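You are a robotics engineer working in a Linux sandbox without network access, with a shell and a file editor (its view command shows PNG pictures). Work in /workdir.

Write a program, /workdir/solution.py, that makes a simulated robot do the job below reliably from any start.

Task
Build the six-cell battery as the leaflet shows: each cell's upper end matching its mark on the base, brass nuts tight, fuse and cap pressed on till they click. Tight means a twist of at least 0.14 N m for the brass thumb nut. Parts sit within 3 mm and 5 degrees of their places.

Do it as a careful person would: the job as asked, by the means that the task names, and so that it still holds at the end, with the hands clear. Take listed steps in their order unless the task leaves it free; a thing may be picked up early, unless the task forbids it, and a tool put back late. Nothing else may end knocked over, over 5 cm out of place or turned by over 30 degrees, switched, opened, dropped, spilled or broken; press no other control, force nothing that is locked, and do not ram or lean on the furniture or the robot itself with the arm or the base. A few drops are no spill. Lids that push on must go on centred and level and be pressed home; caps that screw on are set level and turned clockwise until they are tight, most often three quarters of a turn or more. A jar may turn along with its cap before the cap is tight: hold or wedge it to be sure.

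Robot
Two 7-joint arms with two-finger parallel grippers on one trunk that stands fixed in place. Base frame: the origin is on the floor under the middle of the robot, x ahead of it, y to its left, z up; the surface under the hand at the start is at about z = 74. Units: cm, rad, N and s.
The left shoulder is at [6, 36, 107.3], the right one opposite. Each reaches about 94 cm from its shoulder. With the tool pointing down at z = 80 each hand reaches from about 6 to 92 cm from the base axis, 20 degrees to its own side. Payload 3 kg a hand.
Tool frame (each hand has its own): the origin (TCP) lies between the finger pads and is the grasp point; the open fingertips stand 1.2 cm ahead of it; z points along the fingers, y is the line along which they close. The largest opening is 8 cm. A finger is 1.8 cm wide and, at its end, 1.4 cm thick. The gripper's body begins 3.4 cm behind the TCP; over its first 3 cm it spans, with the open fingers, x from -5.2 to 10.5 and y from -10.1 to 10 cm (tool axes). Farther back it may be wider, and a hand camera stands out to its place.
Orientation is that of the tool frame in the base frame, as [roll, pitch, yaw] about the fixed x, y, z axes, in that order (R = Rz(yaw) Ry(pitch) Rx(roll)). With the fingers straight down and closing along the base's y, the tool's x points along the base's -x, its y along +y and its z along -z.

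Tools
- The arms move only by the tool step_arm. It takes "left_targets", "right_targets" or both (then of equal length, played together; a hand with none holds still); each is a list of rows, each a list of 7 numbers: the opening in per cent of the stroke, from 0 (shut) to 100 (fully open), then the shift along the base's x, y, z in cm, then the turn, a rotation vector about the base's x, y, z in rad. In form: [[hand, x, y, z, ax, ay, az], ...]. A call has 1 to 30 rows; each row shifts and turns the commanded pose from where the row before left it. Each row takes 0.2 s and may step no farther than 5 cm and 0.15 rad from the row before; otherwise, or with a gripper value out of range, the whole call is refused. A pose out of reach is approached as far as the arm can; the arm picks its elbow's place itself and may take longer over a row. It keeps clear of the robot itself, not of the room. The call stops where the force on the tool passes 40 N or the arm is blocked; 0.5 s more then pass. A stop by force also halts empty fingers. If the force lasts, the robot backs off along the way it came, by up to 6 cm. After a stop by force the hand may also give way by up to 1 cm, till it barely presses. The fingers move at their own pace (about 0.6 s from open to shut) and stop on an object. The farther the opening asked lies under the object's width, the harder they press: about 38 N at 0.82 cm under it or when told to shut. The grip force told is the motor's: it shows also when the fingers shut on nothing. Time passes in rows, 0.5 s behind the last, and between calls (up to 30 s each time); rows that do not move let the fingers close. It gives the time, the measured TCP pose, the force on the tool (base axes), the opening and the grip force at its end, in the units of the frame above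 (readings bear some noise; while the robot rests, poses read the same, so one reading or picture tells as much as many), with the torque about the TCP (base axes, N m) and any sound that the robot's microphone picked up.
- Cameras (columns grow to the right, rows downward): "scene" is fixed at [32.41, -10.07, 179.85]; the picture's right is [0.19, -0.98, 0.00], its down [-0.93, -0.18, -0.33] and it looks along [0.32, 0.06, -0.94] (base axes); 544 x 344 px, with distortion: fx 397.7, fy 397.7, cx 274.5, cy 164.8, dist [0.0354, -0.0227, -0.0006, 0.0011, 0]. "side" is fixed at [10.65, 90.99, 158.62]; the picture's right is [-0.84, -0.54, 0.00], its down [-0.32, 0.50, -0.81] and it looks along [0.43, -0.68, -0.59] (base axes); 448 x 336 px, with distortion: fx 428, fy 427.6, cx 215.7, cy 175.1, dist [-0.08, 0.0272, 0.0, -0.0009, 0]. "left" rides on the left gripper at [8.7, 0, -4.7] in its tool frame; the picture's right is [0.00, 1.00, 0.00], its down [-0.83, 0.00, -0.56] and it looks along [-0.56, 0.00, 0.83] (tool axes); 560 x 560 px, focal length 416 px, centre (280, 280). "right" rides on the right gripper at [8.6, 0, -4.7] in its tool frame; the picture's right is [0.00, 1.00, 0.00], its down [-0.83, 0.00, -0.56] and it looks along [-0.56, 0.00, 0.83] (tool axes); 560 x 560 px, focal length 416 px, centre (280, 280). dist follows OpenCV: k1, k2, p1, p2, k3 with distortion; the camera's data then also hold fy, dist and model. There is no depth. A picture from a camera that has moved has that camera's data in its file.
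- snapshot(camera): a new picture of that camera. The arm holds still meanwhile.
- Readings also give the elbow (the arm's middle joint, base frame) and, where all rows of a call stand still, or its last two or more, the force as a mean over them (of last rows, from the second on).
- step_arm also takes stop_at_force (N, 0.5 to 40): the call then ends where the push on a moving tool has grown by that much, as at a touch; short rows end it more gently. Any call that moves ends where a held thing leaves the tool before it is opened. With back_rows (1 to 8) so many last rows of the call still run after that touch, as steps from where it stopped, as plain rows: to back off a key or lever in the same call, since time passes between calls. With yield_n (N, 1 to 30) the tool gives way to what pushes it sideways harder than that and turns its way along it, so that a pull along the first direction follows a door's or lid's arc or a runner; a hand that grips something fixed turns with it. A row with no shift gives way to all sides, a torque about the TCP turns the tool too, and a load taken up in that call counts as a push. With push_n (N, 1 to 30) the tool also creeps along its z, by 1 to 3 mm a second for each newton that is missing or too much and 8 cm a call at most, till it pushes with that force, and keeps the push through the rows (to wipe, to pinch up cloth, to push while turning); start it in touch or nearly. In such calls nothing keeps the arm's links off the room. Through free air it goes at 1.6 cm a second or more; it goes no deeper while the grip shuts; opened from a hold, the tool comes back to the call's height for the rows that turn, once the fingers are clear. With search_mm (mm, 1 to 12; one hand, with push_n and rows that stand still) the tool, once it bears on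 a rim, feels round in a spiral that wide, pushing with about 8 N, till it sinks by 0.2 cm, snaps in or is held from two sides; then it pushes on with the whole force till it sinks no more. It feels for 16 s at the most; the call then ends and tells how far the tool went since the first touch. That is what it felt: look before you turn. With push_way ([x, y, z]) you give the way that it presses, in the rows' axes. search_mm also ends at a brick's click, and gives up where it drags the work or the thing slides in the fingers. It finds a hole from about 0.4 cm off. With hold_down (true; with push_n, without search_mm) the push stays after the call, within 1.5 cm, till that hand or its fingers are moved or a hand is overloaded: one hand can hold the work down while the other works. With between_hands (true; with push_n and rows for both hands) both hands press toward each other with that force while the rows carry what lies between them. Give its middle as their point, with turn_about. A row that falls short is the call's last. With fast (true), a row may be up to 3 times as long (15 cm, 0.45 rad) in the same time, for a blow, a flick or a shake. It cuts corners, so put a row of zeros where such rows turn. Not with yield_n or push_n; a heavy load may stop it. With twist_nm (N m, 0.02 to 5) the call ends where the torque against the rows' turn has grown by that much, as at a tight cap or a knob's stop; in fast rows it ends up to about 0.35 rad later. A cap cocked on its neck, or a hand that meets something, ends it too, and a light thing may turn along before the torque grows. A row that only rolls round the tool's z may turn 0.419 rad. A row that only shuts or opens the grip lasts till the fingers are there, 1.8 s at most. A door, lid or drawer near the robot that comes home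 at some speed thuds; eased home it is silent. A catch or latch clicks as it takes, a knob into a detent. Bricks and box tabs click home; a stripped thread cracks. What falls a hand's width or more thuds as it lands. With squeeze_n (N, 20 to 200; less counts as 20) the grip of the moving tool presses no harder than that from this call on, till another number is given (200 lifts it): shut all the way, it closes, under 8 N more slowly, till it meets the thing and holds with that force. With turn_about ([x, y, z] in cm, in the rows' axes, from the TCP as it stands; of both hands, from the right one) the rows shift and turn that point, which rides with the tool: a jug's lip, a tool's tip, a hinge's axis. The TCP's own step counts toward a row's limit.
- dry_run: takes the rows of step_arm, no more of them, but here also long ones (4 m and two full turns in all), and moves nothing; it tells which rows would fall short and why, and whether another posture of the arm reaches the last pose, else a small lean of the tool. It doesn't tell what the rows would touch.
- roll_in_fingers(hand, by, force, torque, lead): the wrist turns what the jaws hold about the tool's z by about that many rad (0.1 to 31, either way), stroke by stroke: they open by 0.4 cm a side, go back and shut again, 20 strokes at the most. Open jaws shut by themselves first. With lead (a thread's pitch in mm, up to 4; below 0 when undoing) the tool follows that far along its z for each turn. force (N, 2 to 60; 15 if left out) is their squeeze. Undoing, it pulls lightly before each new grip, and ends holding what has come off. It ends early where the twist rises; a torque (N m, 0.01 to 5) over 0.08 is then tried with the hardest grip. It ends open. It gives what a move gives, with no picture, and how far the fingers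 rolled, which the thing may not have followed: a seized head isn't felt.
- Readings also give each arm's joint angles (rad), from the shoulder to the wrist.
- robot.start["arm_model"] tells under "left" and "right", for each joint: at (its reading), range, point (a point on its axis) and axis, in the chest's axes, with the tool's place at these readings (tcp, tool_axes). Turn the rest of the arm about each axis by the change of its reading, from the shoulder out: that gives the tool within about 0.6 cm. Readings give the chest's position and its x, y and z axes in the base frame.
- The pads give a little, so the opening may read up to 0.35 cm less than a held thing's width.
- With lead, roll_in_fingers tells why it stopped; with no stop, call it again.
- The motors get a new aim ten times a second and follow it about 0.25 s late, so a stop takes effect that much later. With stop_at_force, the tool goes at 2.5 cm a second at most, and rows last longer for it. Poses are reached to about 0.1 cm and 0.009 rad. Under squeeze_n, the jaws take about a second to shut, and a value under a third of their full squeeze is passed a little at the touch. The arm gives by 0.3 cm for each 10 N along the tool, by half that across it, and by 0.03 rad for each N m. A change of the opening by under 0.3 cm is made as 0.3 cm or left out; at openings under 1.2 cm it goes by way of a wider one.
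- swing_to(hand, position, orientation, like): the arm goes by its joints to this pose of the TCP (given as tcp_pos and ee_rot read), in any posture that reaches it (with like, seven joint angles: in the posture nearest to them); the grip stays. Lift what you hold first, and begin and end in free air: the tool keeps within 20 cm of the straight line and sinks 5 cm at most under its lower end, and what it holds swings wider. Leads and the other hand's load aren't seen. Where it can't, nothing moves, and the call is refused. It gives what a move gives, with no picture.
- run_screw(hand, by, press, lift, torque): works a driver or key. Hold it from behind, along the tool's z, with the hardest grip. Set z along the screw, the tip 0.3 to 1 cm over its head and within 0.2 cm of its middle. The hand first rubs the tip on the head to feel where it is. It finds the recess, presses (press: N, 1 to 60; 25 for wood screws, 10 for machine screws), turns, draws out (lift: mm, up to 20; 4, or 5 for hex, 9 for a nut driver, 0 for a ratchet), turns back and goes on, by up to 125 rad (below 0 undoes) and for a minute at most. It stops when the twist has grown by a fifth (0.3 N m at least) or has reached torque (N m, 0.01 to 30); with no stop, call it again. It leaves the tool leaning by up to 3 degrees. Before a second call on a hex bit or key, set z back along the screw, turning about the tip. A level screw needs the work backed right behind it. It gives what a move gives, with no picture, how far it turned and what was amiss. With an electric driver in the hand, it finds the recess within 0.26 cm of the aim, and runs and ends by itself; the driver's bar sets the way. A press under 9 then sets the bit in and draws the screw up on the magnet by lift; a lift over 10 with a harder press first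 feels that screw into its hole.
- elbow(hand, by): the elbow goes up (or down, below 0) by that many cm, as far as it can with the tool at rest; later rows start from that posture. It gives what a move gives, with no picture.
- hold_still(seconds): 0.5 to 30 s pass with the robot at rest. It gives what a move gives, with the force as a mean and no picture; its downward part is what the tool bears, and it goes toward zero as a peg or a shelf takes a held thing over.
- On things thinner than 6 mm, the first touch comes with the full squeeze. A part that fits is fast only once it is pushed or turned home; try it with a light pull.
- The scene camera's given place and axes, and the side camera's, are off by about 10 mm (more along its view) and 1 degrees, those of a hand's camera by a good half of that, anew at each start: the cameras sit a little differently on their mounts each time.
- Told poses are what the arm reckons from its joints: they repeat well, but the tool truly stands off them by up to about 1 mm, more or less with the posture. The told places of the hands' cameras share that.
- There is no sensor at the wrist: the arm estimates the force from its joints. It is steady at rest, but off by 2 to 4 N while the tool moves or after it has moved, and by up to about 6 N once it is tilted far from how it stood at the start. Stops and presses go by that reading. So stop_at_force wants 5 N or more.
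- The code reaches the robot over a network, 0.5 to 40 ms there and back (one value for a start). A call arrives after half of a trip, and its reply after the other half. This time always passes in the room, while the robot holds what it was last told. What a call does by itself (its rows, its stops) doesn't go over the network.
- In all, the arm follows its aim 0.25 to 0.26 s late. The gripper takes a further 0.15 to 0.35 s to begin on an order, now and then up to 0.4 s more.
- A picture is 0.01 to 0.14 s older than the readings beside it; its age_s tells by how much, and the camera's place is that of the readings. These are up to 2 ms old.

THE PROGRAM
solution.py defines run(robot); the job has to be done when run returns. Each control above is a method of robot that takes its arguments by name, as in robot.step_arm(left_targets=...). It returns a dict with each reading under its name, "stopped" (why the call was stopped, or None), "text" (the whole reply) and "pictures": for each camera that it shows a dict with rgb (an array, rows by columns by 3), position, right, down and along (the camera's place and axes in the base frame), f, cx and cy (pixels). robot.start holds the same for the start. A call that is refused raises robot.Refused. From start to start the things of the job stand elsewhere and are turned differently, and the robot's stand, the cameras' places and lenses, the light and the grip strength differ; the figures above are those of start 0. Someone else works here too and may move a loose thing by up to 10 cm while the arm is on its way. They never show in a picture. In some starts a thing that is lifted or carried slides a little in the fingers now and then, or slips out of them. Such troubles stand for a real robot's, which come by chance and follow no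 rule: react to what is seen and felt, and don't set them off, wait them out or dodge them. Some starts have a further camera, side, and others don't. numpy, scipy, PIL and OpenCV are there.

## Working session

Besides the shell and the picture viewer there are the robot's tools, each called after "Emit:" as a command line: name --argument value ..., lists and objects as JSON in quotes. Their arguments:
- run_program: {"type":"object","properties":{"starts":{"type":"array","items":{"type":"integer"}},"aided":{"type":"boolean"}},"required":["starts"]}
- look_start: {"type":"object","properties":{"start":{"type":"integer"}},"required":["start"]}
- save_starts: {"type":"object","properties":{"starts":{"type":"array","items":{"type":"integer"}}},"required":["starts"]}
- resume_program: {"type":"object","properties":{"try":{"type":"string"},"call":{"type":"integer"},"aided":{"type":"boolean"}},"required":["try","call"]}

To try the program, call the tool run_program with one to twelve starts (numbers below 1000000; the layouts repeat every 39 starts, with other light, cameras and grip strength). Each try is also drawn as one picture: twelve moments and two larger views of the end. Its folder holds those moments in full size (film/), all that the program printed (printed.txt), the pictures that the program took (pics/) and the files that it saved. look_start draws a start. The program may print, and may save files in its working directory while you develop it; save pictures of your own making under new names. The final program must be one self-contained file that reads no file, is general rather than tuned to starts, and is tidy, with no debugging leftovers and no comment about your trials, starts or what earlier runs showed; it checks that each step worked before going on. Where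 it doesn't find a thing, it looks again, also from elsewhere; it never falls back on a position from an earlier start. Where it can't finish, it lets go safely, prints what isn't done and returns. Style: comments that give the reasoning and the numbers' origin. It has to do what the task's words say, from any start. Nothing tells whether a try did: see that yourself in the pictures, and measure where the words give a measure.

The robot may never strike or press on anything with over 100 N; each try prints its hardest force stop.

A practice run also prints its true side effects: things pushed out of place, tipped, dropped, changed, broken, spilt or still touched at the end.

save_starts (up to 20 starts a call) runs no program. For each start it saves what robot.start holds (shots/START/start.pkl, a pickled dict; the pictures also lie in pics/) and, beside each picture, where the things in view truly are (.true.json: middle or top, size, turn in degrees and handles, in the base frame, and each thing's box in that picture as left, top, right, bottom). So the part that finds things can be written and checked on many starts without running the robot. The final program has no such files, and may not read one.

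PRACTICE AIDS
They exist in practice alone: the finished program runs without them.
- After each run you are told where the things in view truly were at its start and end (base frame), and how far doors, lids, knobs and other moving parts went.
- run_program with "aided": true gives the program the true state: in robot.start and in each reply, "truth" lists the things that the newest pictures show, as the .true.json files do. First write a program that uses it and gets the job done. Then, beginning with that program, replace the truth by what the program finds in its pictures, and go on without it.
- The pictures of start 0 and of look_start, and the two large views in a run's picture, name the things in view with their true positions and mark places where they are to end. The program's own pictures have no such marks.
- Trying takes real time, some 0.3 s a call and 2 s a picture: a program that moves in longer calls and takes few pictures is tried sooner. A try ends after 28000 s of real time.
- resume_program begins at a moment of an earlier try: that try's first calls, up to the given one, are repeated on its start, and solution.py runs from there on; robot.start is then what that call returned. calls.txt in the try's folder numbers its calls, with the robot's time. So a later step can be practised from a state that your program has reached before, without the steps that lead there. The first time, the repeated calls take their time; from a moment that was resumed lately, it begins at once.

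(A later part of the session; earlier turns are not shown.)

```bash
cd /workdir && ./lg 037_start58 | sed -n '575,596p' | cut -c1-330; echo ......;  ./lg 037_start58 | sed -n '660,1260p' | grep -v "picture\|    +\|DRY\|STATE\|SURVEYED" | cut -c1-200 | grep -v "^.\{7\}FOUND"
```

```text
 486.1 SURVEYED
 506.9 FOUND base[53.8 -0.5 74.6]t0s0.72 plus [ 79.1 -22.   77.5]t0s0.71 plus [69.4 -4.9 77.6]t0s0.49 plus [ 47.4 -33.2  77.5]t0s0.48 minus[ 73.  -15.2  78.1]t0s0.55 minus[ 67.8 -25.6  78.1]t0s0.55 minus[ 67.8 -20.4  78.1]t0s0.51 link [59.  21.2 75.8]t3s0.87 black[70.9 22.  76. ]t2s0.89 grey [53.  20.8 76.1]t1s0.91 conta[43.3 21
 512.3     +'right': 12} t=719.0 R[45.01, -8.13, 84.8] F[-1.7, -0.6, -0.3] w6.0 J[0.2, 0.2, 0.3, 2.5, -0.1, 0.5, -0.9] | 
 513.0     picture 165 right
 513.3     +'right': 2} t=720.0 R[53.0, -8.0, 84.64] F[-2.7, -0.2, -0.6] w6.0 J[0.2, 0.4, 0.3, 2.2, -0.2, 0.6, -0.9] | 
 513.7     picture 166 right
 514.6 LIES [(0, (0.9)), (91, (0.49)), (92, (0.32)), (180, (0.98))]
 514.6 INSPECT cap 0.88 [48.777 -8.021 75.646] 180 [-0.031 -0.024  1.604  3.117 -0.019 -0.027]
 514.6 STATE 671 0
 515.4     +'right': 4} t=722.3 R[52.99, -8.02, 99.98] F[-0.8, 0.1, -0.8] w6.0 J[0.2, 0.1, 0.4, 2.2, -0.0, 0.9, -1.0] | 
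 516.1     +swing_to {'hand': 'right'} t=724.9 R[40.1, -49.95, 110.02] F[-2.2, -1.0, 0.4] w6.0 J[-0.4, -0.6, 0.0, 2.6, 0.0, 1.2, -0.4] | 
 517.6     +'left': 20} t=729.5 L[48.62, -10.52, 78.19] F[2.2, 2.9, 2.6] w2.58 J[0.6, 1.1, 0.6, 1.2, -0.8, 1.6, -0.3] | 
 517.8     +'left': 1, 'stop_at_force': 8} t=730.2 L[48.62, -10.52, 77.94] F[2.3, 2.6, 1.6] w2.58 J[0.6, 1.1, 0.6, 1.2, -0.8, 1.6, -0.3] | 
 518.3     picture 167 left
 518.3 TAKE left cap 0.37 cost 0.7 lean 39 True [ 0.06  -0.026 -0.    -0.     0.     0.001]
 518.9     +'left': 4, 'stop_at_force': 7} t=732.0 L[48.63, -8.57, 75.64] F[0.3, 2.8, 1.9] w2.58 J[0.5, 1.1, 0.6, 1.3, -0.8, 1.6, -0.3] | 
 519.5     +'left': 1, 'squeeze_n': 200} t=733.0 L[48.64, -8.65, 75.76] F[0.7, 2.2, 3.8] w1.32 J[0.5, 1.1, 0.6, 1.3, -0.8, 1.6, -0.3] / stopped in row 1 (left hand): the force on the tool passed its limit at 40 N (the readings are from after the stop); the commanded pose is now the measured one
 519.5 GRIP 1.32 1.3500000000000003
 520.0     +'left': 3} t=733.8 L[48.69, -8.6, 78.09] F[1.8, 3.8, -0.7] w0.0 J[0.5, 1.1, 0.6, 1.3, -0.8, 1.6, -0.3] / stopped in row 3 (left hand): the held thing left the tool; the commanded pose is now the measured one
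 520.0 TROUBLE the cap slipped out of the fingers
 520.5 TRUTH base[53.7, -0.4, 79.4]y-21t0 link strip[58.9, 21.2, 75.7]y-86t0 black cell holder[70.8, 22.0, 76.0]y-86t0 grey cell holder[52.9, 20.8, 76.0]y-86t0 contact board[43.2, 21.5, 75.0]y86t0 cover[64.9, 21.6, 75.9]y-86t0 cell[79.2, -22.0, 77.5]y-28t0 cell[67.9, -20.5, 78.1]y-90t180 cell[69.5, -5.0, 77.5]y-83t0 cell[73.1, -
 520.5 STATE 681 0
......
 579.0 HELD cap 1.42 0 [-0.    -0.009 -0.162 -0.    -0.     0.007]
 580.3 STAGE 1.39
 583.4 HELD cap 0.86 0 [ 0.     0.013 -0.01   0.    -0.    -0.003]
 584.4 DOWN cap [40.037 -9.146 75.075] 0
 585.7 TRUTH base[53.7, -0.4, 79.4]y-21t0 red socket cap[40.0, -9.6, 75.1]y-91t90
 589.6 LIES [(3, (0.4)), (90, (0.88)), (86, (0.3)), (175, (0.3))]
 589.7 INSPECT cap 0.88 [40.062 -8.777 75.166] 90 [-0.091  0.017 -0.369 -0.002 -0.007  0.004]
 591.1 TAKE left cap 0.71 cost 0.7 lean 39 True [-0.    -0.02  -0.035  0.    -0.    -0.   ]
 592.0 GRIP 1.32 1.35
 593.6 HELD cap 1.07 0 [ 0.     0.     0.021  0.    -0.     0.008]
 595.0 STAGE 0.87
 599.2 HELD cap 0.92 0 [-0.    -0.013  0.02  -0.     0.    -0.001]
 600.8 DOWN cap [40.037 -9.905 74.   ] -80
 602.3 TRUTH base[53.7, -0.4, 79.4]y-21t0 red socket cap[39.9, -9.6, 74.8]y100t0
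 606.2 LIES [(1, (0.98)), (90, (0.24)), (92, (0.53)), (179, (0.77))]
 606.2 INSPECT cap 0.98 [40.013 -9.534 73.961] 1 [-0.37   0.041 -0.039  0.018 -0.003 -0.007]
 607.0 ==== TOPPLE nut
 615.8 LIES [(1, (0.74)), (89, (0.39)), (180, (0.54))]
 615.9 INSPECT nut 0.77 [ 48.15  -19.606  74.066] 1 [ 0.243  0.102  0.053  0.005 -0.001  0.   ]
 623.1 TAKE right nut 0.53 cost 0.8 lean 23 True [-0.262 -0.137 -0.     0.    -0.     0.   ]
 624.3 GRIP 1.86 1.95
 626.1 HELD nut 0.63 0 [-0.01   0.006 -0.01  -0.     0.     0.   ]
 633.1 TRUTH base[53.7, -0.4, 79.4]y-21t0 nut[77.6, 3.4, 74.6]y140t180 nut[47.1, -8.0, 75.0]y-90t90
 687.5 LIES [(1, (0.28)), (89, (0.65)), (178, (0.35))]
 687.5 INSPECT nut 0.66 [46.426 -7.977 74.981] 89 [ 0.233 -0.05   0.133  0.148 -0.327 -0.76 ]
 689.5 TAKE right nut 0.44 cost 3.1 lean 23 True [ 0.041 -0.075  0.006  0.001  0.    -0.   ]
 690.8 GRIP 1.18 1.2
 692.8 HELD nut 0.82 0 [ 0.273 -0.7    0.11  -0.034 -0.022 -0.   ]
 708.3 TRUTH base[53.7, -0.4, 79.4]y-21t0 nut[77.6, 3.4, 74.6]y140t180 nut[67.9, -15.3, 75.7]y178t136
 708.3 ---- RECOVER
 768.4 LIES [(6, (0.53)), (88, (0.53)), (179, (0.57))]
 768.4 INSPECT nut 0.53 [ 67.703 -15.339  76.253] 179 [-0.196 -0.044  1.451 -2.137 -2.288  0.006]
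 770.9 TAKE right nut 0.51 cost 2.0 lean 39 False [-0.008  0.016 -0.    -0.     0.     0.   ]
 772.0 TROUBLE the fingers met something beside the nut
 772.4 TRUTH base[53.7, -0.4, 79.4]y-21t0 link strip[58.9, 21.2, 75.7]y-86t0 black cell holder[70.8, 22.0, 76.0]y-86t0 grey cell holder[52.9, 20.8, 76.0]y-86t0 contact board[43.2, 21.5, 75.0]y86t0 cov
 781.4 SWING REFUSED
 791.6 SWING REFUSED
 827.2 LIES [(32, (0.56)), (118, (0.58)), (177, (0.68))]
 827.2 INSPECT nut 0.63 [ 67.82  -15.481  76.707] 177 [-0.078  0.058  0.104 -0.017  0.065 -0.801]
 831.2 TAKE left nut 0.1 cost 4.2 lean 33 False [-0.15  -0.036 -0.007  0.     0.    -0.   ]
 831.2 TROUBLE the nut is no longer where it was
 831.6 TRUTH base[53.7, -0.4, 79.4]y-21t0 link strip[58.9, 21.2, 75.7]y-86t0 black cell holder[70.8, 22.0, 76.0]y-86t0 grey cell holder[52.9, 20.8, 76.0]y-86t0 contact board[43.2, 21.5, 75.0]y86t0 cov
 891.0 LIES [(4, (0.37)), (90, (0.33)), (150, (0.38))]
 891.0 INSPECT nut 0.48 [ 67.907 -15.614  74.646] 4 [ 0.513  0.159  1.753  2.803 -0.016 -0.568]
 891.0 ==== TOPPLE cap
 899.2 LIES [(0, (0.86)), (88, (0.26)), (87, (0.36)), (180, (0.63))]
 899.2 INSPECT cap 0.86 [40.093 -9.518 73.999] 0 [ 0.022  0.306 -0.016 -0.007  0.003 -0.002]
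 901.8 TAKE left cap 0.59 cost 0.8 lean 23 True [-0.037  0.005  0.    -0.    -0.    -0.001]
 902.8 GRIP 2.04 2.15
 903.8 HELD cap 0.68 1 [-0.017 -0.333 -0.124  0.084  0.004  0.   ]
 909.8 TRUTH base[53.7, -0.4, 79.4]y-21t0 red socket cap[49.0, -8.0, 74.7]y90t90
 964.7 LIES [(6, (0.76)), (89, (0.32)), (90, (0.95)), (174, (0.6))]
 964.7 INSPECT cap 0.88 [49.765 -7.955 74.721] 90 [ 0.191 -0.752  0.746  0.152 -2.161 -2.157]
 967.6 TAKE right cap 0.73 cost 3.1 lean 23 True [ 0.098  0.    -0.016  0.     0.001 -0.   ]
 968.8 GRIP 1.5 1.53
 970.3 HELD cap 1.17 0 [ 0.079  0.156  0.046 -0.008  0.054 -0.013]
 980.4 TRUTH base[53.7, -0.4, 79.4]y-21t0 red socket cap[63.7, -19.7, 75.1]y-120t90
 980.4 ---- RECOVER
1036.6 LIES [(4, (0.5)), (90, (0.86)), (90, (0.33)), (178, (0.42))]
1036.6 INSPECT cap 0.86 [ 63.169 -20.27   75.129] 90 [ 0.997 -0.064  0.935 -2.261 -0.01   2.1  ]
1038.6 TAKE right cap 0.65 cost 3.1 lean 23 True [-0.    -0.029  0.038  0.001  0.     0.   ]
1039.6 TROUBLE the fingers met something beside the cap
1040.0 TRUTH base[53.7, -0.4, 79.4]y-21t0 link strip[58.9, 21.2, 75.7]y-86t0 black cell holder[70.8, 22.0, 76.0]y-86t0 grey cell holder[52.9, 20.8, 76.0]y-86t0 contact board[43.2, 21.5, 75.0]y86t0 cov
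1047.8 SWING REFUSED
1058.3 SWING REFUSED
1091.8 LIES [(2, (0.55)), (89, (1.0)), (92, (0.39)), (179, (0.46))]
1091.8 INSPECT cap 0.92 [ 63.151 -20.363  75.073] 89 [ 0.005  0.016  1.679  3.121  0.02  -0.004]
1094.3 TAKE right cap 0.71 cost 7.0 lean 39 False [-0.    -0.026  0.076  0.005  0.     0.   ]
1095.4 TROUBLE the fingers met something beside the cap
1095.9 TRUTH base[53.7, -0.4, 79.4]y-21t0 link strip[58.9, 21.2, 75.7]y-86t0 black cell holder[70.8, 22.0, 76.0]y-86t0 grey cell holder[52.9, 20.8, 76.0]y-86t0 contact board[43.2, 21.5, 75.0]y86t0 cov
1100.0 FAILED out of real time
```

```bash
cd /workdir && cat trouble.py; ./lg 037_start59 | grep -n "INSPECT nut\|TAKE.*nut\|TROUBLE" | cut -c1-170 | tail -32; python3 trouble.py 037_start59 "no longer" 4
```

```text
# montage of the last picture before each matching trouble
from dev import *
ims=[];labs=[]
for d in sorted(glob.glob('/workdir/runs/'+sys.argv[1]+'*')):
    run=os.path.basename(d); L=[l for l in loglines(run) if len(l.split())>1 and l.split()[1].isupper() and l.split()[1] not in('DRY','STATE','TRUTH')]
    hits=pics_before(run,'TROUBLE.*('+sys.argv[2]+')')
    if not hits: continue
    V=kept(run); seen={}
    for k,l in hits:
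        key=' '.join(l.split()[2:]); seen[key]=seen.get(key,0)+1
        if seen[key]>int(sys.argv[3] if len(sys.argv)>3 else 3): continue
        print(len(ims),run[-7:],k,L[L.index(l)-1][:150],'|',key)
        ims.append(V[k].rgb[:,:,::-1].copy()); labs.append(f'{len(ims)-1} {run[-2:]} {key[4:14]}')
cv2.imwrite('pics/a.png',mont(ims,5,0.6,labs))
490: 404.8 INSPECT nut 0.56 [ 73.234 -14.789  73.678] 1 [ 0.016 -0.006  1.585 -3.124 -0.001  0.027]
495: 408.3 TAKE right nut 0.15 cost 0.8 lean 23 True [0.065 0.084 0.    0.    0.    0.   ]
496: 408.3 TROUBLE the nut is no longer where it was
549: 454.0 INSPECT nut 0.59 [ 73.139 -14.782  73.764] 3 [-0.121 -0.046 -0.259  0.01   0.008 -0.001]
554: 456.8 TAKE right nut 0.19 cost 0.8 lean 23 True [-0.127  0.057 -0.    -0.     0.    -0.   ]
555: 456.8 TROUBLE the nut is no longer where it was
608: 500.4 INSPECT nut 0.6 [ 73.174 -14.795  73.707] 3 [-0.095 -0.051 -0.321  0.004  0.011 -0.001]
613: 502.9 TAKE right nut 0.12 cost 0.8 lean 23 True [ 0.014 -0.018  0.    -0.     0.     0.   ]
614: 502.9 TROUBLE the nut is no longer where it was
667: 548.7 INSPECT nut 0.56 [ 73.159 -14.777  73.717] 3 [-0.128 -0.072 -0.306  0.016  0.014 -0.001]
672: 551.7 TAKE right nut 0.2 cost 0.8 lean 23 True [-0.147  0.072 -0.    -0.     0.    -0.   ]
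673: 551.7 TROUBLE the nut is no longer where it was
728: 596.6 INSPECT nut 0.56 [ 73.198 -14.803  73.697] 3 [-0.04  -0.073 -0.327 -0.02  -0.017 -0.001]
733: 599.6 TAKE right nut 0.09 cost 0.8 lean 23 True [ 0.079  0.029  0.    -0.     0.     0.   ]
734: 599.6 TROUBLE the nut is no longer where it was
787: 643.6 INSPECT nut 0.57 [ 73.114 -14.795  73.743] 2 [-0.119 -0.098 -0.275  0.012  0.012 -0.001]
792: 646.3 TAKE right nut 0.15 cost 0.8 lean 23 True [-0.128  0.084  0.    -0.     0.    -0.   ]
793: 646.3 TROUBLE the nut is no longer where it was
954: 769.5 TROUBLE the cap is not where it seemed to be
1018: 817.1 TROUBLE the fingers met something beside the cap
1072: 862.4 TROUBLE the cap is not where it seemed to be
1129: 910.9 TROUBLE the hand did not get to the cap
1177: 946.8 TROUBLE not found
1240: 999.4 INSPECT nut 0.58 [ 73.114 -14.806  73.761] 3 [-0.092 -0.107 -0.262 -0.021  0.003 -0.001]
1245:1002.4 TAKE right nut 0.19 cost 0.8 lean 23 True [-0.13   0.015 -0.     0.    -0.     0.   ]
1246:1002.4 TROUBLE the nut is no longer where it was
1300:1048.5 INSPECT nut 0.6 [ 73.21  -14.792  73.687] 3 [-0.064 -0.049 -0.339  0.01   0.003 -0.001]
1305:1051.3 TAKE right nut 0.12 cost 0.8 lean 23 True [ 0.006 -0.044 -0.    -0.     0.     0.   ]
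1306:1051.3 TROUBLE the nut is no longer where it was
1359:1093.3 INSPECT nut 0.55 [ 73.17  -14.804  73.722] 3 [-0.072 -0.087 -0.3   -0.013 -0.002 -0.001]
1364:1095.6 TAKE right nut 0.2 cost 0.8 lean 23 True [-0.077 -0.084 -0.     0.    -0.    -0.   ]
1365:1095.6 TROUBLE the nut is no longer where it was
0 start59 132  363.2 TAKE right nut 0.16 cost 2.2 lean 23 True [-0.044 -0.066  0.     0.     0.     0.   ] | the nut is no longer where it was
1 start59 153  408.3 TAKE right nut 0.15 cost 0.8 lean 23 True [0.065 0.084 0.    0.    0.    0.   ] | the nut is no longer where it was
2 start59 174  456.8 TAKE right nut 0.19 cost 0.8 lean 23 True [-0.127  0.057 -0.    -0.     0.    -0.   ] | the nut is no longer where it was
3 start59 195  502.9 TAKE right nut 0.12 cost 0.8 lean 23 True [ 0.014 -0.018  0.    -0.     0.     0.   ] | the nut is no longer where it was
```

View /workdir/pics/a.png

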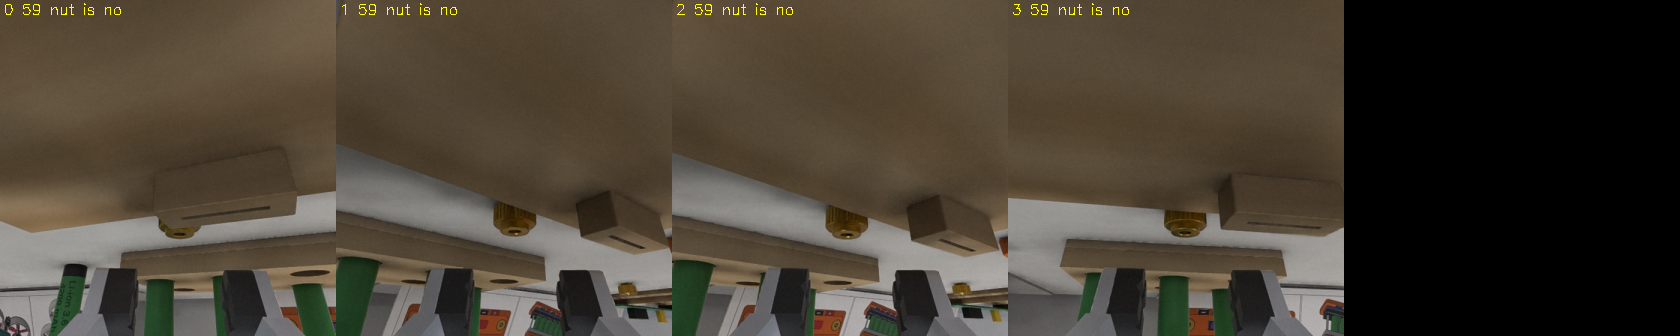

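```bash
cd /workdir && cat src/b_vision.py | sed -n '1,330p'
```

```text
# ---------------------------------------------------------------------------
# Pictures and colours
# ---------------------------------------------------------------------------

# Each paint: hue (degrees, middle and half width), range of saturation and range of
# brightness, all after dividing by the table top's colour as the same camera sees it.
PAINTS = {
    'orange': ((23, 8), (0.58, 1.1), (0.25, 9)),
    'red': ((0, 11), (0.48, 1.1), (0.15, 9)),
    'brass': ((41, 12), (0.52, 1.1), (0.20, 9)),
    'green': ((133, 27), (0.28, 1.1), (0.12, 9)),
    'blue': ((220, 12), (0.42, 1.1), (0.18, 9)),
    'purple': ((272, 18), (0.28, 1.1), (0.18, 9)),
    'wood': ((37, 11), (0.22, 0.60), (0.20, 9)),
    'black': (None, (-1, 0.40), (-1, 0.42)),
    'grey': ((220, 40), (0.05, 0.22), (0.50, 9)),
    'metal': (None, (-1, 0.25), (0.30, 9)),
    'table': (None, (-1, 0.12), (0.62, 1.4)),
}


def ramp(value, low, high, soft):
    """1 well inside low..high, 0 well outside, one half on the limits."""
    return np.clip(np.minimum(value - low, high - value) / soft + 0.5, 0, 1)


def likeness(colours, paint):
    """How much balanced colours (an array of rows x columns x 3) look like a paint."""
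    hue, saturation, value = np.moveaxis(cv2.cvtColor(colours, cv2.COLOR_RGB2HSV), -1, 0)
    hues, saturations, values = PAINTS[paint]
    result = ramp(saturation, *saturations, 0.06) * ramp(value, *values, 0.1)
    if hues:
        result *= ramp((hue - hues[0] + 180) % 360 - 180, -hues[1], hues[1], 5)
    return result


# A hand camera's told pose in its tool's frame: the mean over many starts' readings.
CAMERA = pose((8.572, 0, -4.748), turn(-0.5975 * EY) @ turn(np.pi / 2 * EZ))


def table_colour(images):
    """The commonest bright colour: the table top, which fills most of any view from above."""
    pixels = np.log(np.concatenate([rgb[::8, ::8].reshape(-1, 3) for rgb in images]) + 1.0)
    bright = pixels[pixels.mean(1) > np.percentile(pixels.mean(1), 40)]
    colour = np.median(bright, axis=0)
    for _ in range(4):
        colour = np.median(bright[np.ptp(bright - colour, axis=1) < 0.15], axis=0)
    return np.exp(colour).astype(np.float32)


class Camera:
    """What is learnt about a hand camera: its mount's error and its idea of white."""

    def __init__(self):
        self.mount = np.eye(4)
        self.white = np.full(3, 160, np.float32)
        self.calibrated = False


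class View:
    """A hand camera's picture, its told pose, and its pose after the mount's correction."""

    def __init__(self, picture, camera, solids=()):
        axes = np.column_stack([picture[k] for k in ('right', 'down', 'along')])
        self.told = pose(picture['position'], Rotation.from_matrix(axes).as_matrix())
        self.camera = camera
        self.f = picture['f']
        # The told centre counts from the picture's corner, arrays from the first pixel's middle.
        self.centre = np.array([picture['cx'], picture['cy']]) - 0.5
        self.rgb = picture['rgb']
        self.size = np.array(self.rgb.shape[1::-1])
        self.solids = list(solids)

    @property
    def tool(self):
        return self.told @ inverse(CAMERA)

    @property
    def pose(self):
        return self.told @ self.camera.mount

    def project(self, points):
        local = apply(inverse(self.pose), points)
        return self.centre + self.f * local[..., :2] / np.maximum(local[..., 2:], 1e-3)

    def ray(self, pixels):
        xy = (np.asarray(pixels, float) - self.centre) / self.f
        return unit(np.concatenate([xy, np.ones_like(xy[..., :1])], -1) @ self.pose[:3, :3].T)

    def inside(self, pixels, margin=2):
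        return np.all((pixels > margin) & (pixels < self.size - 1 - margin), axis=-1)

    def colours(self, pixels):
        """Balanced colours at an array (rows x columns x 2) of pixel places."""
        return cv2.remap(self.rgb, pixels.astype(np.float32), None, cv2.INTER_LINEAR,
                         borderMode=cv2.BORDER_REPLICATE) / self.camera.white

    def sees(self, points, solids=()):
        """Which points lie in the picture with no finger, nor any of solids, in front."""
        free = self.inside(self.project(points))
        for solid in [*self.solids, *solids]:
            free &= ~blocks(solid, points, self.pose[:3, 3])
        return free


# ---------------------------------------------------------------------------
# Shapes: every part is a few upright prisms, with rims (holes, prints) on top or underneath
# ---------------------------------------------------------------------------

def outline(length, width, radius=0.0, at=(0, 0), spacing=0.25):
    """Points round a rectangle with rounded corners, and the outward normals there."""
    points, normals = [], []
    half = np.array([length, width]) / 2 - radius
    for k, corner in enumerate([(1, 1), (-1, 1), (-1, -1), (1, -1)]):
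        count = max(int(radius * np.pi / 2 / spacing), 3) if radius else 0
        for angle in (k + (np.arange(count) + 0.5) / max(count, 1)) * np.pi / 2:
            normal = np.array([np.cos(angle), np.sin(angle)])
            points.append(half * corner + radius * normal)
            normals.append(normal)
        normal = np.round([-np.sin(k * np.pi / 2), np.cos(k * np.pi / 2)])
        along = np.array([-normal[1], normal[0]])
        span = 2 * half[k % 2]
        count = max(int(span / spacing), 2) if span > 1e-6 else 0
        for s in (np.arange(count) + 0.5) / max(count, 1) * span:
            points.append(half * corner + radius * normal + s * along)
            normals.append(normal)
    return np.array(points) + at, np.array(normals)


def circle(diameter, at=(0, 0)):
    return outline(diameter, diameter, diameter / 2, at, spacing=min(0.2, diameter / 6))


class Prism:
    def __init__(self, paint, length, width, low, high, radius=0.0, at=(0, 0), rims=(),
                 spacing=0.25, under=()):
        self.paint, self.low, self.high, self.radius = paint, low, high, radius
        self.rims, self.under = rims, under
        self.points, self.normals = outline(length, width, radius, at, spacing)
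        self.spacing = spacing
        self.corners = at + np.array([(1, 1), (-1, 1), (-1, -1), (1, -1)]) * (
            np.array([length, width]) / 2 - radius)
        # For hiding what is behind it, eight sides are near enough to any outline.
        sides = np.array([(np.cos(a), np.sin(a), 0) for a in np.arange(8) * np.pi / 4])
        self.planes = np.vstack([sides, EZ, -EZ])
        self.offsets = np.r_[(self.corners @ sides[:, :2].T).max(0) + radius, high, -low]

    def moved(self, x, z):
        other = copy.copy(self)
        other.low, other.high = self.low + z, self.high + z
        other.points, other.corners = self.points + (x, 0), self.corners + (x, 0)
        other.rims, other.under = [(points + (x, 0), normals) for points, normals in self.rims], ()
        other.offsets = self.offsets + self.planes @ (x, 0, z)
        return other

    def faces(self, spacing):
        """Rows of (point, outward normal) all over the prism, but not within its rims."""
        def within(xy, points, normals, margin):
            return np.all(xy @ normals.T < np.sum(points * normals, axis=1) + margin, axis=1)

        def spread(low, high):
            count = int((high - low) / spacing) + 1
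            return low + (np.arange(count) + 0.5) / count * (high - low)

        xy = np.array(list(itertools.product(*map(spread, self.points.min(0), self.points.max(0)))))
        xy = xy[within(xy, self.points, self.normals, -0.05)]
        for rim in self.rims:
            xy = xy[~within(xy, *rim, 0.1)]
        rows = [np.c_[xy, np.tile([z, 0, 0, up], (len(xy), 1))] for z, up in ((self.high, 1), (self.low, -1))]
        side = np.c_[self.points, self.normals][::max(int(spacing / self.spacing), 1)]
        rows += [np.insert(side, (2, 4), (z, 0), axis=1) for z in spread(self.low, self.high)]
        return np.vstack(rows)

    def solid(self, where, margin=0.0):
        planes = self.planes @ where[:3, :3].T
        return planes, self.offsets + planes @ where[:3, 3] + margin

    def edges(self, eye):
        """Rows of (point, tangent, way into the painted face, 1 if on the silhouette)."""
        rows = []

        def add(xy, z, normals, inward, outer):
            n = np.c_[normals, np.zeros(len(xy))]
            rows.append(np.c_[xy, np.full(len(xy), z), np.cross(EZ, n), inward(n),
                              np.broadcast_to(outer, len(xy))])

        facing = np.sum(self.normals * (eye[:2] - self.points), axis=1) > 0
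        for z, out, rims in ((self.high, 1, self.rims), (self.low, -1, self.under)):
            if (eye[2] - z) * out > 0:
                add(self.points, z, self.normals, lambda n: -n, ~facing)
                for points, normals in rims:
                    add(points, z, normals, lambda n: n, 0)
            else:
                add(self.points[facing], z, self.normals[facing], lambda n: 0 * n - out * EZ, 1)
        # The two upright lines where the sides turn away from the eye.
        way = self.corners - eye[:2]
        reach = np.linalg.norm(way, axis=1)
        heights = np.arange(self.low + 0.15, self.high - 0.1, 0.25)
        if reach.min() > self.radius + 0.3 and len(heights) > 2 and facing.any():
            ahead = np.arctan2(*way.mean(0)[::-1])
            bearing = wrap(np.arctan2(way[:, 1], way[:, 0]) - ahead)
            for side in (1, -1):
                grazing = side * bearing + np.arcsin(self.radius / reach)
                k = grazing.argmax()
                angle = ahead + side * (grazing[k] + np.pi / 2)
                normal = np.array([np.cos(angle), np.sin(angle), 0])
                foot = self.corners[k] + self.radius * normal[:2]
                rows.append(np.array([[*foot, z, *EZ, *-normal, 1] for z in heights]))
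        return np.vstack(rows)


def rod(paint, diameter, low, high, at=(0, 0), rims=(), spacing=0.2, under=()):
    return Prism(paint, diameter, diameter, low, high, diameter / 2, at, rims, spacing, under)


def blocks(solid, points, eye):
    """Which of the sight lines from points to the eye pass through a convex solid."""
    planes, offsets = solid
    room = offsets - points @ planes.T
    rate = (eye - points) @ planes.T
    when = room / np.where(np.abs(rate) < 1e-9, 1e-9, rate)
    enter = np.where(rate < -1e-9, when, 0).max(-1)
    leave = np.where(rate >= -1e-9, when, 1).min(-1)
    return np.maximum(enter, 0) < np.minimum(leave, 1)


# ---------------------------------------------------------------------------
# Fitting a shape's edges to pictures
# ---------------------------------------------------------------------------

def find_edges(view, shape, where, reach, hidden_by=()):
    """Search reach cm to both sides of each visible edge point for the edge in the picture.

    Returns rows of (point in the shape's frame, pixel found, normal in the picture,
    weight, offset from the expected pixel)."""
    eye = apply(inverse(where), view.pose[:3, 3])
    own = [prism.solid(where, -0.04) for prism in shape]
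    found = [np.zeros((0, 9))]
    for k, prism in enumerate(shape):
        if prism.paint is None:
            continue
        edges = prism.edges(eye)
        edges = edges[view.sees(apply(where, edges[:, :3]), [*own[:k], *own[k + 1:], *hidden_by])]
        if not len(edges):
            continue
        pixel, ahead, inner = (view.project(apply(where, edges[:, :3] + 0.01 * step))
                               for step in (0, edges[:, 3:6], edges[:, 6:9]))
        tangent = unit(ahead - pixel)
        normal = np.c_[tangent[:, 1], -tangent[:, 0]]
        normal *= -np.sign(np.sum(normal * (inner - pixel), axis=1, keepdims=True))
        scale = view.f / np.linalg.norm(edges[:, :3] - eye, axis=1).mean()
        span = max(reach * scale, 2.0)
        # Half-pixel steps along the normal; three lines side by side lessen the grain.
        steps = np.arange(-int(2 * span) - 6, int(2 * span) + 7) / 2
        lines = (pixel[:, None, None] + normal[:, None, None] * steps[:, None, None]
                 + tangent[:, None, None] * np.array([-1, 0, 1])[:, None])
        profile = view.colours(lines.reshape(len(pixel), -1, 2))
        profile = profile.reshape(len(pixel), -1, 3, 3).mean(2)
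        painted = cv2.blur(likeness(profile, prism.paint), (3, 1))
        # The square root lets an edge between two dark colours count as well.
        soft = cv2.GaussianBlur(np.sqrt(profile + 0.02), (5, 1), 1.0)
        slope = np.linalg.norm(soft[:, 7:-5] - soft[:, 5:-7], axis=2)
        within, beyond = painted[:, 2:-10], painted[:, 10:-2]
        score = (np.sqrt(slope) * (0.1 + within) * (1 - 0.8 * beyond * edges[:, 9:])
                 * np.exp(-0.5 * (steps[6:-6] / span) ** 2))
        peak = (slope[:, 1:-1] >= slope[:, :-2]) & (slope[:, 1:-1] >= slope[:, 2:])
        best = (score[:, 1:-1] * peak).argmax(1) + 1
        row = np.arange(len(best))
        before, top, after = (slope[row, best + i] for i in (-1, 0, 1))
        offset = steps[6 + best] + np.clip(
            0.25 * (after - before) / np.maximum(2 * top - before - after, 1e-6), -0.5, 0.5)
        # Sheen can wash the paint out, so a sharp edge counts for something without it.
        weight = (np.clip((top - 0.012) / 0.06, 0, 1) * (0.3 + 0.7 * within[row, best])
                  * peak[row, best - 1])
        pixel = pixel + normal * offset[:, None]
        found.append(np.c_[edges[:, :3], pixel, normal, weight * view.inside(pixel), offset])
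    return np.vstack(found)


def edge_equations(view, where, found):
    """Misses in pixels, and their derivatives by a nudge of the shape and of the camera."""
    to_camera = inverse(view.pose) @ where
    local = apply(to_camera, found[:, :3])
    flat = local[:, :2] / local[:, 2:]
    normal = found[:, 5:7]
    miss = np.sum((view.centre + view.f * flat - found[:, 3:5]) * normal, axis=1)
    by_point = view.f / local[:, 2:] * np.c_[normal, -np.sum(normal * flat, axis=1)]
    in_shape = by_point @ to_camera[:3, :3]
    return (miss, np.c_[in_shape, np.cross(found[:, :3], in_shape)],
            -np.c_[by_point, np.cross(local, by_point)])


def fit(shape, views, guess, spread, reaches, hidden_by=(), frame=None, with_mount=False):
    """The pose at which the shape's edges lie on the views' edges, and the share that do.

    spread tells how far the guess may be off along and about the axes of frame (or its own).
    with_mount also corrects the camera's mount, which all the views share."""
    where, camera = guess, views[0].camera
    seen_from = np.eye(4) if frame is None else inverse(frame) @ guess
    carry = np.eye(12)
    carry[:3, :3] = carry[3:6, 3:6] = seen_from[:3, :3]
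    carry[:3, 3:6] = np.cross(seen_from[:3, 3], seen_from[:3, :3].T).T
    free = 12 if with_mount else 6
    # The mount is told to be off by some 6 mm, more along its view, and 0.6 degrees.
    prior = ((carry.T / np.r_[spread, 0.6, 0.6, 1.0, [0.012] * 3] ** 2) @ carry)[:free, :free]
    for reach in reaches:
        found = [find_edges(view, shape, where, reach, hidden_by) for view in views]
        for _ in range(4):
            parts = [edge_equations(view, where, f) for view, f in zip(views, found)]
            miss, by_shape, by_camera = (np.concatenate(p) for p in zip(*parts))
            weight = np.concatenate(found)[:, 7]
            if weight.sum() < 5:
                return guess, 0.0
            # Cauchy weights, as wide as the better half of the misses.
            width = max(np.median(np.abs(miss[weight > 0.5 * weight.max()])) * 1.5, 0.4)
            weight = weight / (width ** 2 + miss ** 2) / 4
            slopes = np.c_[by_shape, by_camera][:, :free]
            off = np.r_[difference(guess, where), difference(np.eye(4), camera.mount)][:free]
            step = -np.linalg.solve((slopes.T * weight) @ slopes + prior, slopes.T @ (weight * miss) + prior @ off)
            where = nudged(where, step[:6])
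            if with_mount:
                camera.mount = nudged(camera.mount, step[6:])
    return where, float(np.mean((np.abs(miss) < 1.0) & (np.concatenate(found)[:, 7] > 0.25)))
```

```bash
cd /workdir && ./lg 037_start59 | grep "LIES" | cut -c1-170 | tail -18; cat tmp/sub.py; cat tlying2.py | head -50; cat dev.py
```

```text
 300.0 LIES [(0, (0.91)), (91, (0.31)), (86, (0.59)), (180, (0.73))]
 304.9 LIES [(1, (0.69)), (66, (0.4)), (177, (0.62))]
 361.0 LIES [(27, (0.37)), (91, (0.46)), (178, (0.49))]
 404.8 LIES [(1, (0.48)), (66, (0.33)), (179, (0.44))]
 454.0 LIES [(3, (0.53)), (91, (0.52)), (178, (0.48))]
 500.4 LIES [(3, (0.54)), (90, (0.48)), (179, (0.47))]
 548.7 LIES [(3, (0.51)), (91, (0.48)), (179, (0.49))]
 596.6 LIES [(3, (0.51)), (92, (0.5)), (179, (0.49))]
 643.6 LIES [(2, (0.52)), (93, (0.47)), (179, (0.5))]
 689.6 LIES [(1, (0.95)), (91, (0.32)), (87, (0.57)), (179, (0.76))]
 749.7 LIES [(1, (0.64)), (91, (0.65)), (91, (0.86)), (179, (0.5))]
 814.1 LIES [(1, (0.46)), (91, (0.63)), (90, (0.58)), (179, (0.49))]
 862.4 LIES [(1, (0.41)), (90, (0.54)), (90, (0.48)), (179, (0.44))]
 908.4 LIES [(28, (0.43)), (90, (0.51)), (90, (0.43)), (178, (0.38))]
 992.0 LIES [(1, (0.94)), (89, (0.31)), (85, (0.7)), (179, (0.76))]
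 999.4 LIES [(3, (0.53)), (91, (0.5)), (178, (0.48))]
1048.5 LIES [(3, (0.53)), (91, (0.48)), (179, (0.49))]
1093.3 LIES [(3, (0.51)), (90, (0.51)), (179, (0.48))]
def sub(f, a, b, n=1):
    f='/workdir/src/'+f; s=open(f).read(); assert s.count(a)>=1, (f,a); assert n!=1 or s.count(a)==1,(f,a,s.count(a)); open(f,'w').write(s.replace(a,b))
def between(f, a, b, new):
    f='/workdir/src/'+f; s=open(f).read(); i=s.index(a); j=s.index(b,i) if b else len(s); open(f,'w').write(s[:i]+new+s[j:])
from dev import *
import time
src=open('tplan.py').read(); exec(src[src.index('class FakeRobot'):src.index('def room_of')])
def bench_of(run,n):
    d=sorted(glob.glob(f'/workdir/runs/{run}*'))[0]
    s=pickle.load(open(f'{d}/state{n}.pkl','rb')); arms=fake_arms(); b=Bench(arms)
    b.battery,b.loose=_unpack(s['battery']),[_unpack(t) for t in s['loose']]
    b.room=Room.__new__(Room); b.room.__dict__=pickle.load(open(f"{d}/{s['room']}",'rb'))['room']; return b
exec(open('src/_dbg.py').read().replace("def log(*a):","def log_(*a):"))
if __name__=='__main__':
  for run,mid,ax in (('035_start57',[70.47,-37.45,75.05],[-.921,.39,0]),('035_start61',[78.77,-33.25,75.05],[.871,-.492,0])):
    n=[l.split()[2] for l in loglines(run) if 'STATE' in l][-1]; b=bench_of(run,n)
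    lie=PLUS.lie(pose(axes=turn(np.pi/2*EY)))
    p=Part(PLUS,level((*mid[:2],74),np.arctan2(ax[1],ax[0]))@lie); b.loose.append(p); print(p.middle,p.pose[:3,2])
    t=time.time(); K=b.picks(p,b.relief(p),False); print([(round(c,1),a.side,round(lean_of(g.tool)/DEG),round(lean_of(inverse(g.held))/DEG),g.width.round(1)) for c,a,g in K[:8]],time.time()-t)
    c,a,g=b.next_pick(STEPS[4],[p]); print(c,g.part.kind.name)
    for lie,tool in restings(PLUS,g.held,3.3): print(tilt_of(lie)/DEG,lean_of(tool)/DEG,tool[:3,3],apply(tool,HAND)[:,2].min(), tilt_of(tool@g.held)/DEG)
    a.load,a.held=p,g.held; b.loose.remove(p); a.rig.readings={a.side+'_width':2.05}; t=time.time()
    s=b.staging_spot(a,STEPS[4]); print(s[0],s[1][:3,3],s[1][:3,2],a.wrist(s[1]),time.time()-t)
  for kind in (NUT,CAP,FUSE):
    for r in (np.pi/2*EX,np.pi/2*EY,np.pi*EX):
        p=Part(kind,level((55,0,74),0.3)@kind.lie(pose(axes=turn(r)))); g=min(grasps(p,False),key=lambda g:g.cost)
        print(kind.name,r,round(g.cost,1),round(lean_of(g.tool)/DEG),round(g.width,1),[(round(tilt_of(l)/DEG),round(lean_of(t)/DEG),round(tilt_of(t@g.held)/DEG)) for l,t in restings(kind,g.held,g.opening)])
  for kind in KIT:
    for pitch in (0,23,-39):
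        g=Grasp(Part(kind,pose(74*EZ)),HOLDS[kind][0],pitch*DEG,np.zeros(2))
        print(kind.name,pitch,[(round(tilt_of(l)/DEG),round(lean_of(t)/DEG),round(tilt_of(t@g.held)/DEG)) for l,t in restings(kind,g.held,g.opening)],end='; ')
    print()
unpack=_unpack
def state_after(run,k):
    hit=False
    for l in loglines(run):
        w=l.split()
        if len(w)>2 and w[1]=='picture' and int(w[2])==k: hit=True
        if len(w)>2 and w[1]=='STATE' and hit: return w[2]
def state_before(run,k):
    last=None
    for l in loglines(run):
        w=l.split()
        if len(w)>2 and w[1]=='STATE': last=w[2]
        if len(w)>2 and w[1]=='picture' and int(w[2])==k: return last
def state(run,n): return pickle.load(open(sorted(glob.glob(f'/workdir/runs/{run}*'))[0]+f'/state{n}.pkl','rb'))
def held_of(run,n): return [a['held'] for a in state(run,n)['arms'] if a['load']][0]
import glob,pickle,json,sys,os
exec("".join(open(f).read() for f in sorted(glob.glob("/workdir/src/[a-y]_*.py"))))
QUICK=False
def log(*a): pass
from mont import mont
np.set_printoptions(precision=3,suppress=True,linewidth=160)
def draw(view,shape,where,scale=2,reach=None,crop=True,hidden=(),img=None):
    im=cv2.resize(view.rgb[:,:,::-1],None,fx=scale,fy=scale,interpolation=cv2.INTER_CUBIC) if img is None else img
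    f=find_edges(view,shape,where,reach or 0.05,hidden)
    px=view.project(apply(where,f[:,:3]))
    for p,r in zip(px,f):
        ok=r[7]>0.25 and abs(r[8])<1
        cv2.circle(im,tuple(np.round(((p+0.5)*scale-0.5)*16).astype(int)),12,(0,255,0) if ok else (255,0,255),-1,cv2.LINE_AA,4)
    if crop and len(px):
        lo=np.maximum((px.min(0)-15)*scale,0).astype(int); hi=((px.max(0)+15)*scale).astype(int)
        im=im[lo[1]:hi[1],lo[0]:hi[0]]
    return im
def rectify(view,where,z,xr,yr,res=0.01):
    xs=np.arange(xr[0],xr[1],res); ys=np.arange(yr[1],yr[0],-res)
    X,Y=np.meshgrid(xs,ys); P=np.stack([X,Y,0*X+z],-1)
    px=view.project(apply(where,P)).astype(np.float32)
    return cv2.remap(view.rgb[:,:,::-1].copy(),px,None,cv2.INTER_CUBIC)
def grid(im,xr,yr,res,step=1.0):
    im=im.copy()
    for x in np.arange(np.ceil(xr[0]/step)*step,xr[1],step):
        c=int(round((x-xr[0])/res)); im[::4,min(c,im.shape[1]-1)]=(255,255,0); cv2.putText(im,f'{x:g}',(c+2,10),0,0.35,(255,255,0),1)
    for y in np.arange(np.ceil(yr[0]/step)*step,yr[1],step):
        r=int(round((yr[1]-y)/res)); im[min(r,im.shape[0]-1),::4]=(255,255,0); cv2.putText(im,f'{y:g}',(2,r-2),0,0.35,(255,255,0),1)
    return im
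def loadpic(path):
    d=json.load(open(path+'.json')); d['rgb']=cv2.imread(path+'.png')[:,:,::-1].copy(); return d
def tune(make,par,views,guess,spread,rng=0.12,rounds=2,keys=None,hidden=()):
    par=dict(par); w,q=fit(make(**par),views,guess,spread,hidden_by=hidden)
    for it in range(rounds):
        for k in keys or par:
            vals=par[k]+np.linspace(-rng,rng,13)/(1+it); cs=[]
            for v in vals:
                if v<0 and k.startswith('r'): cs.append(9); continue
                sh=make(**{**par,k:v})
                w2,_=fit(sh,views,w,spread,(0.08,),hidden_by=hidden)
                f=np.vstack([find_edges(V,sh,w2,0.05,hidden) for V in views])
                cs.append(np.sum(f[:,7]*np.minimum(np.abs(f[:,8]),1.5))/f[:,7].sum())
            par[k]=float(vals[np.argmin(cs)])
            w,q=fit(make(**par),views,w,spread,(0.1,0.05),hidden_by=hidden)
    print({k:round(v,3) for k,v in par.items()},'q',round(q,2),'cost',round(min(cs),3),w[:3,3],rotvec_of(w[:3,:3])/DEG)
    return par,w
def kept(run):
    d=sorted(glob.glob(f'/workdir/runs/{run}*'))[0]
    K=pickle.load(open(d+'/kept.pkl','rb'))
    fs=sorted([f for f in glob.glob(d+'/pics/*_left.png')+glob.glob(d+'/pics/*_right.png')],key=lambda f:int(os.path.basename(f).split('_')[0]))
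    fs=fs[-len(K):]; V=[]; cams={'left':Camera(),'right':Camera()}
    for k,f in zip(K,fs):
        p=dict(k['pic'],rgb=cv2.imread(f)[:,:,::-1].copy())
        cams[k['side']].mount=k['mount']; cams[k['side']].white=k.get('white',cams[k['side']].white)
        v=View(p,cams[k['side']],finger_solids(k['tool'],k['width'])); v.side=k['side']; v.width=k['width']; v.file=f; V.append(v)
    return V
def loglines(run): return open(sorted(glob.glob(f'/workdir/runs/{run}*'))[0]+'/log.txt').read().splitlines()
def pics_between(run,t0,t1):
    return [int(l.split()[2]) for l in loglines(run) if len(l.split())>2 and l.split()[1]=='picture' and t0<float(l.split()[0])<t1]
def pics_before(run,pattern):
    import re
    out=[];last=None
    for l in loglines(run):
        w=l.split()
        if len(w)>2 and w[1]=='picture': last=int(w[2])
        elif re.search(pattern,l): out.append((last,l))
    return out
```

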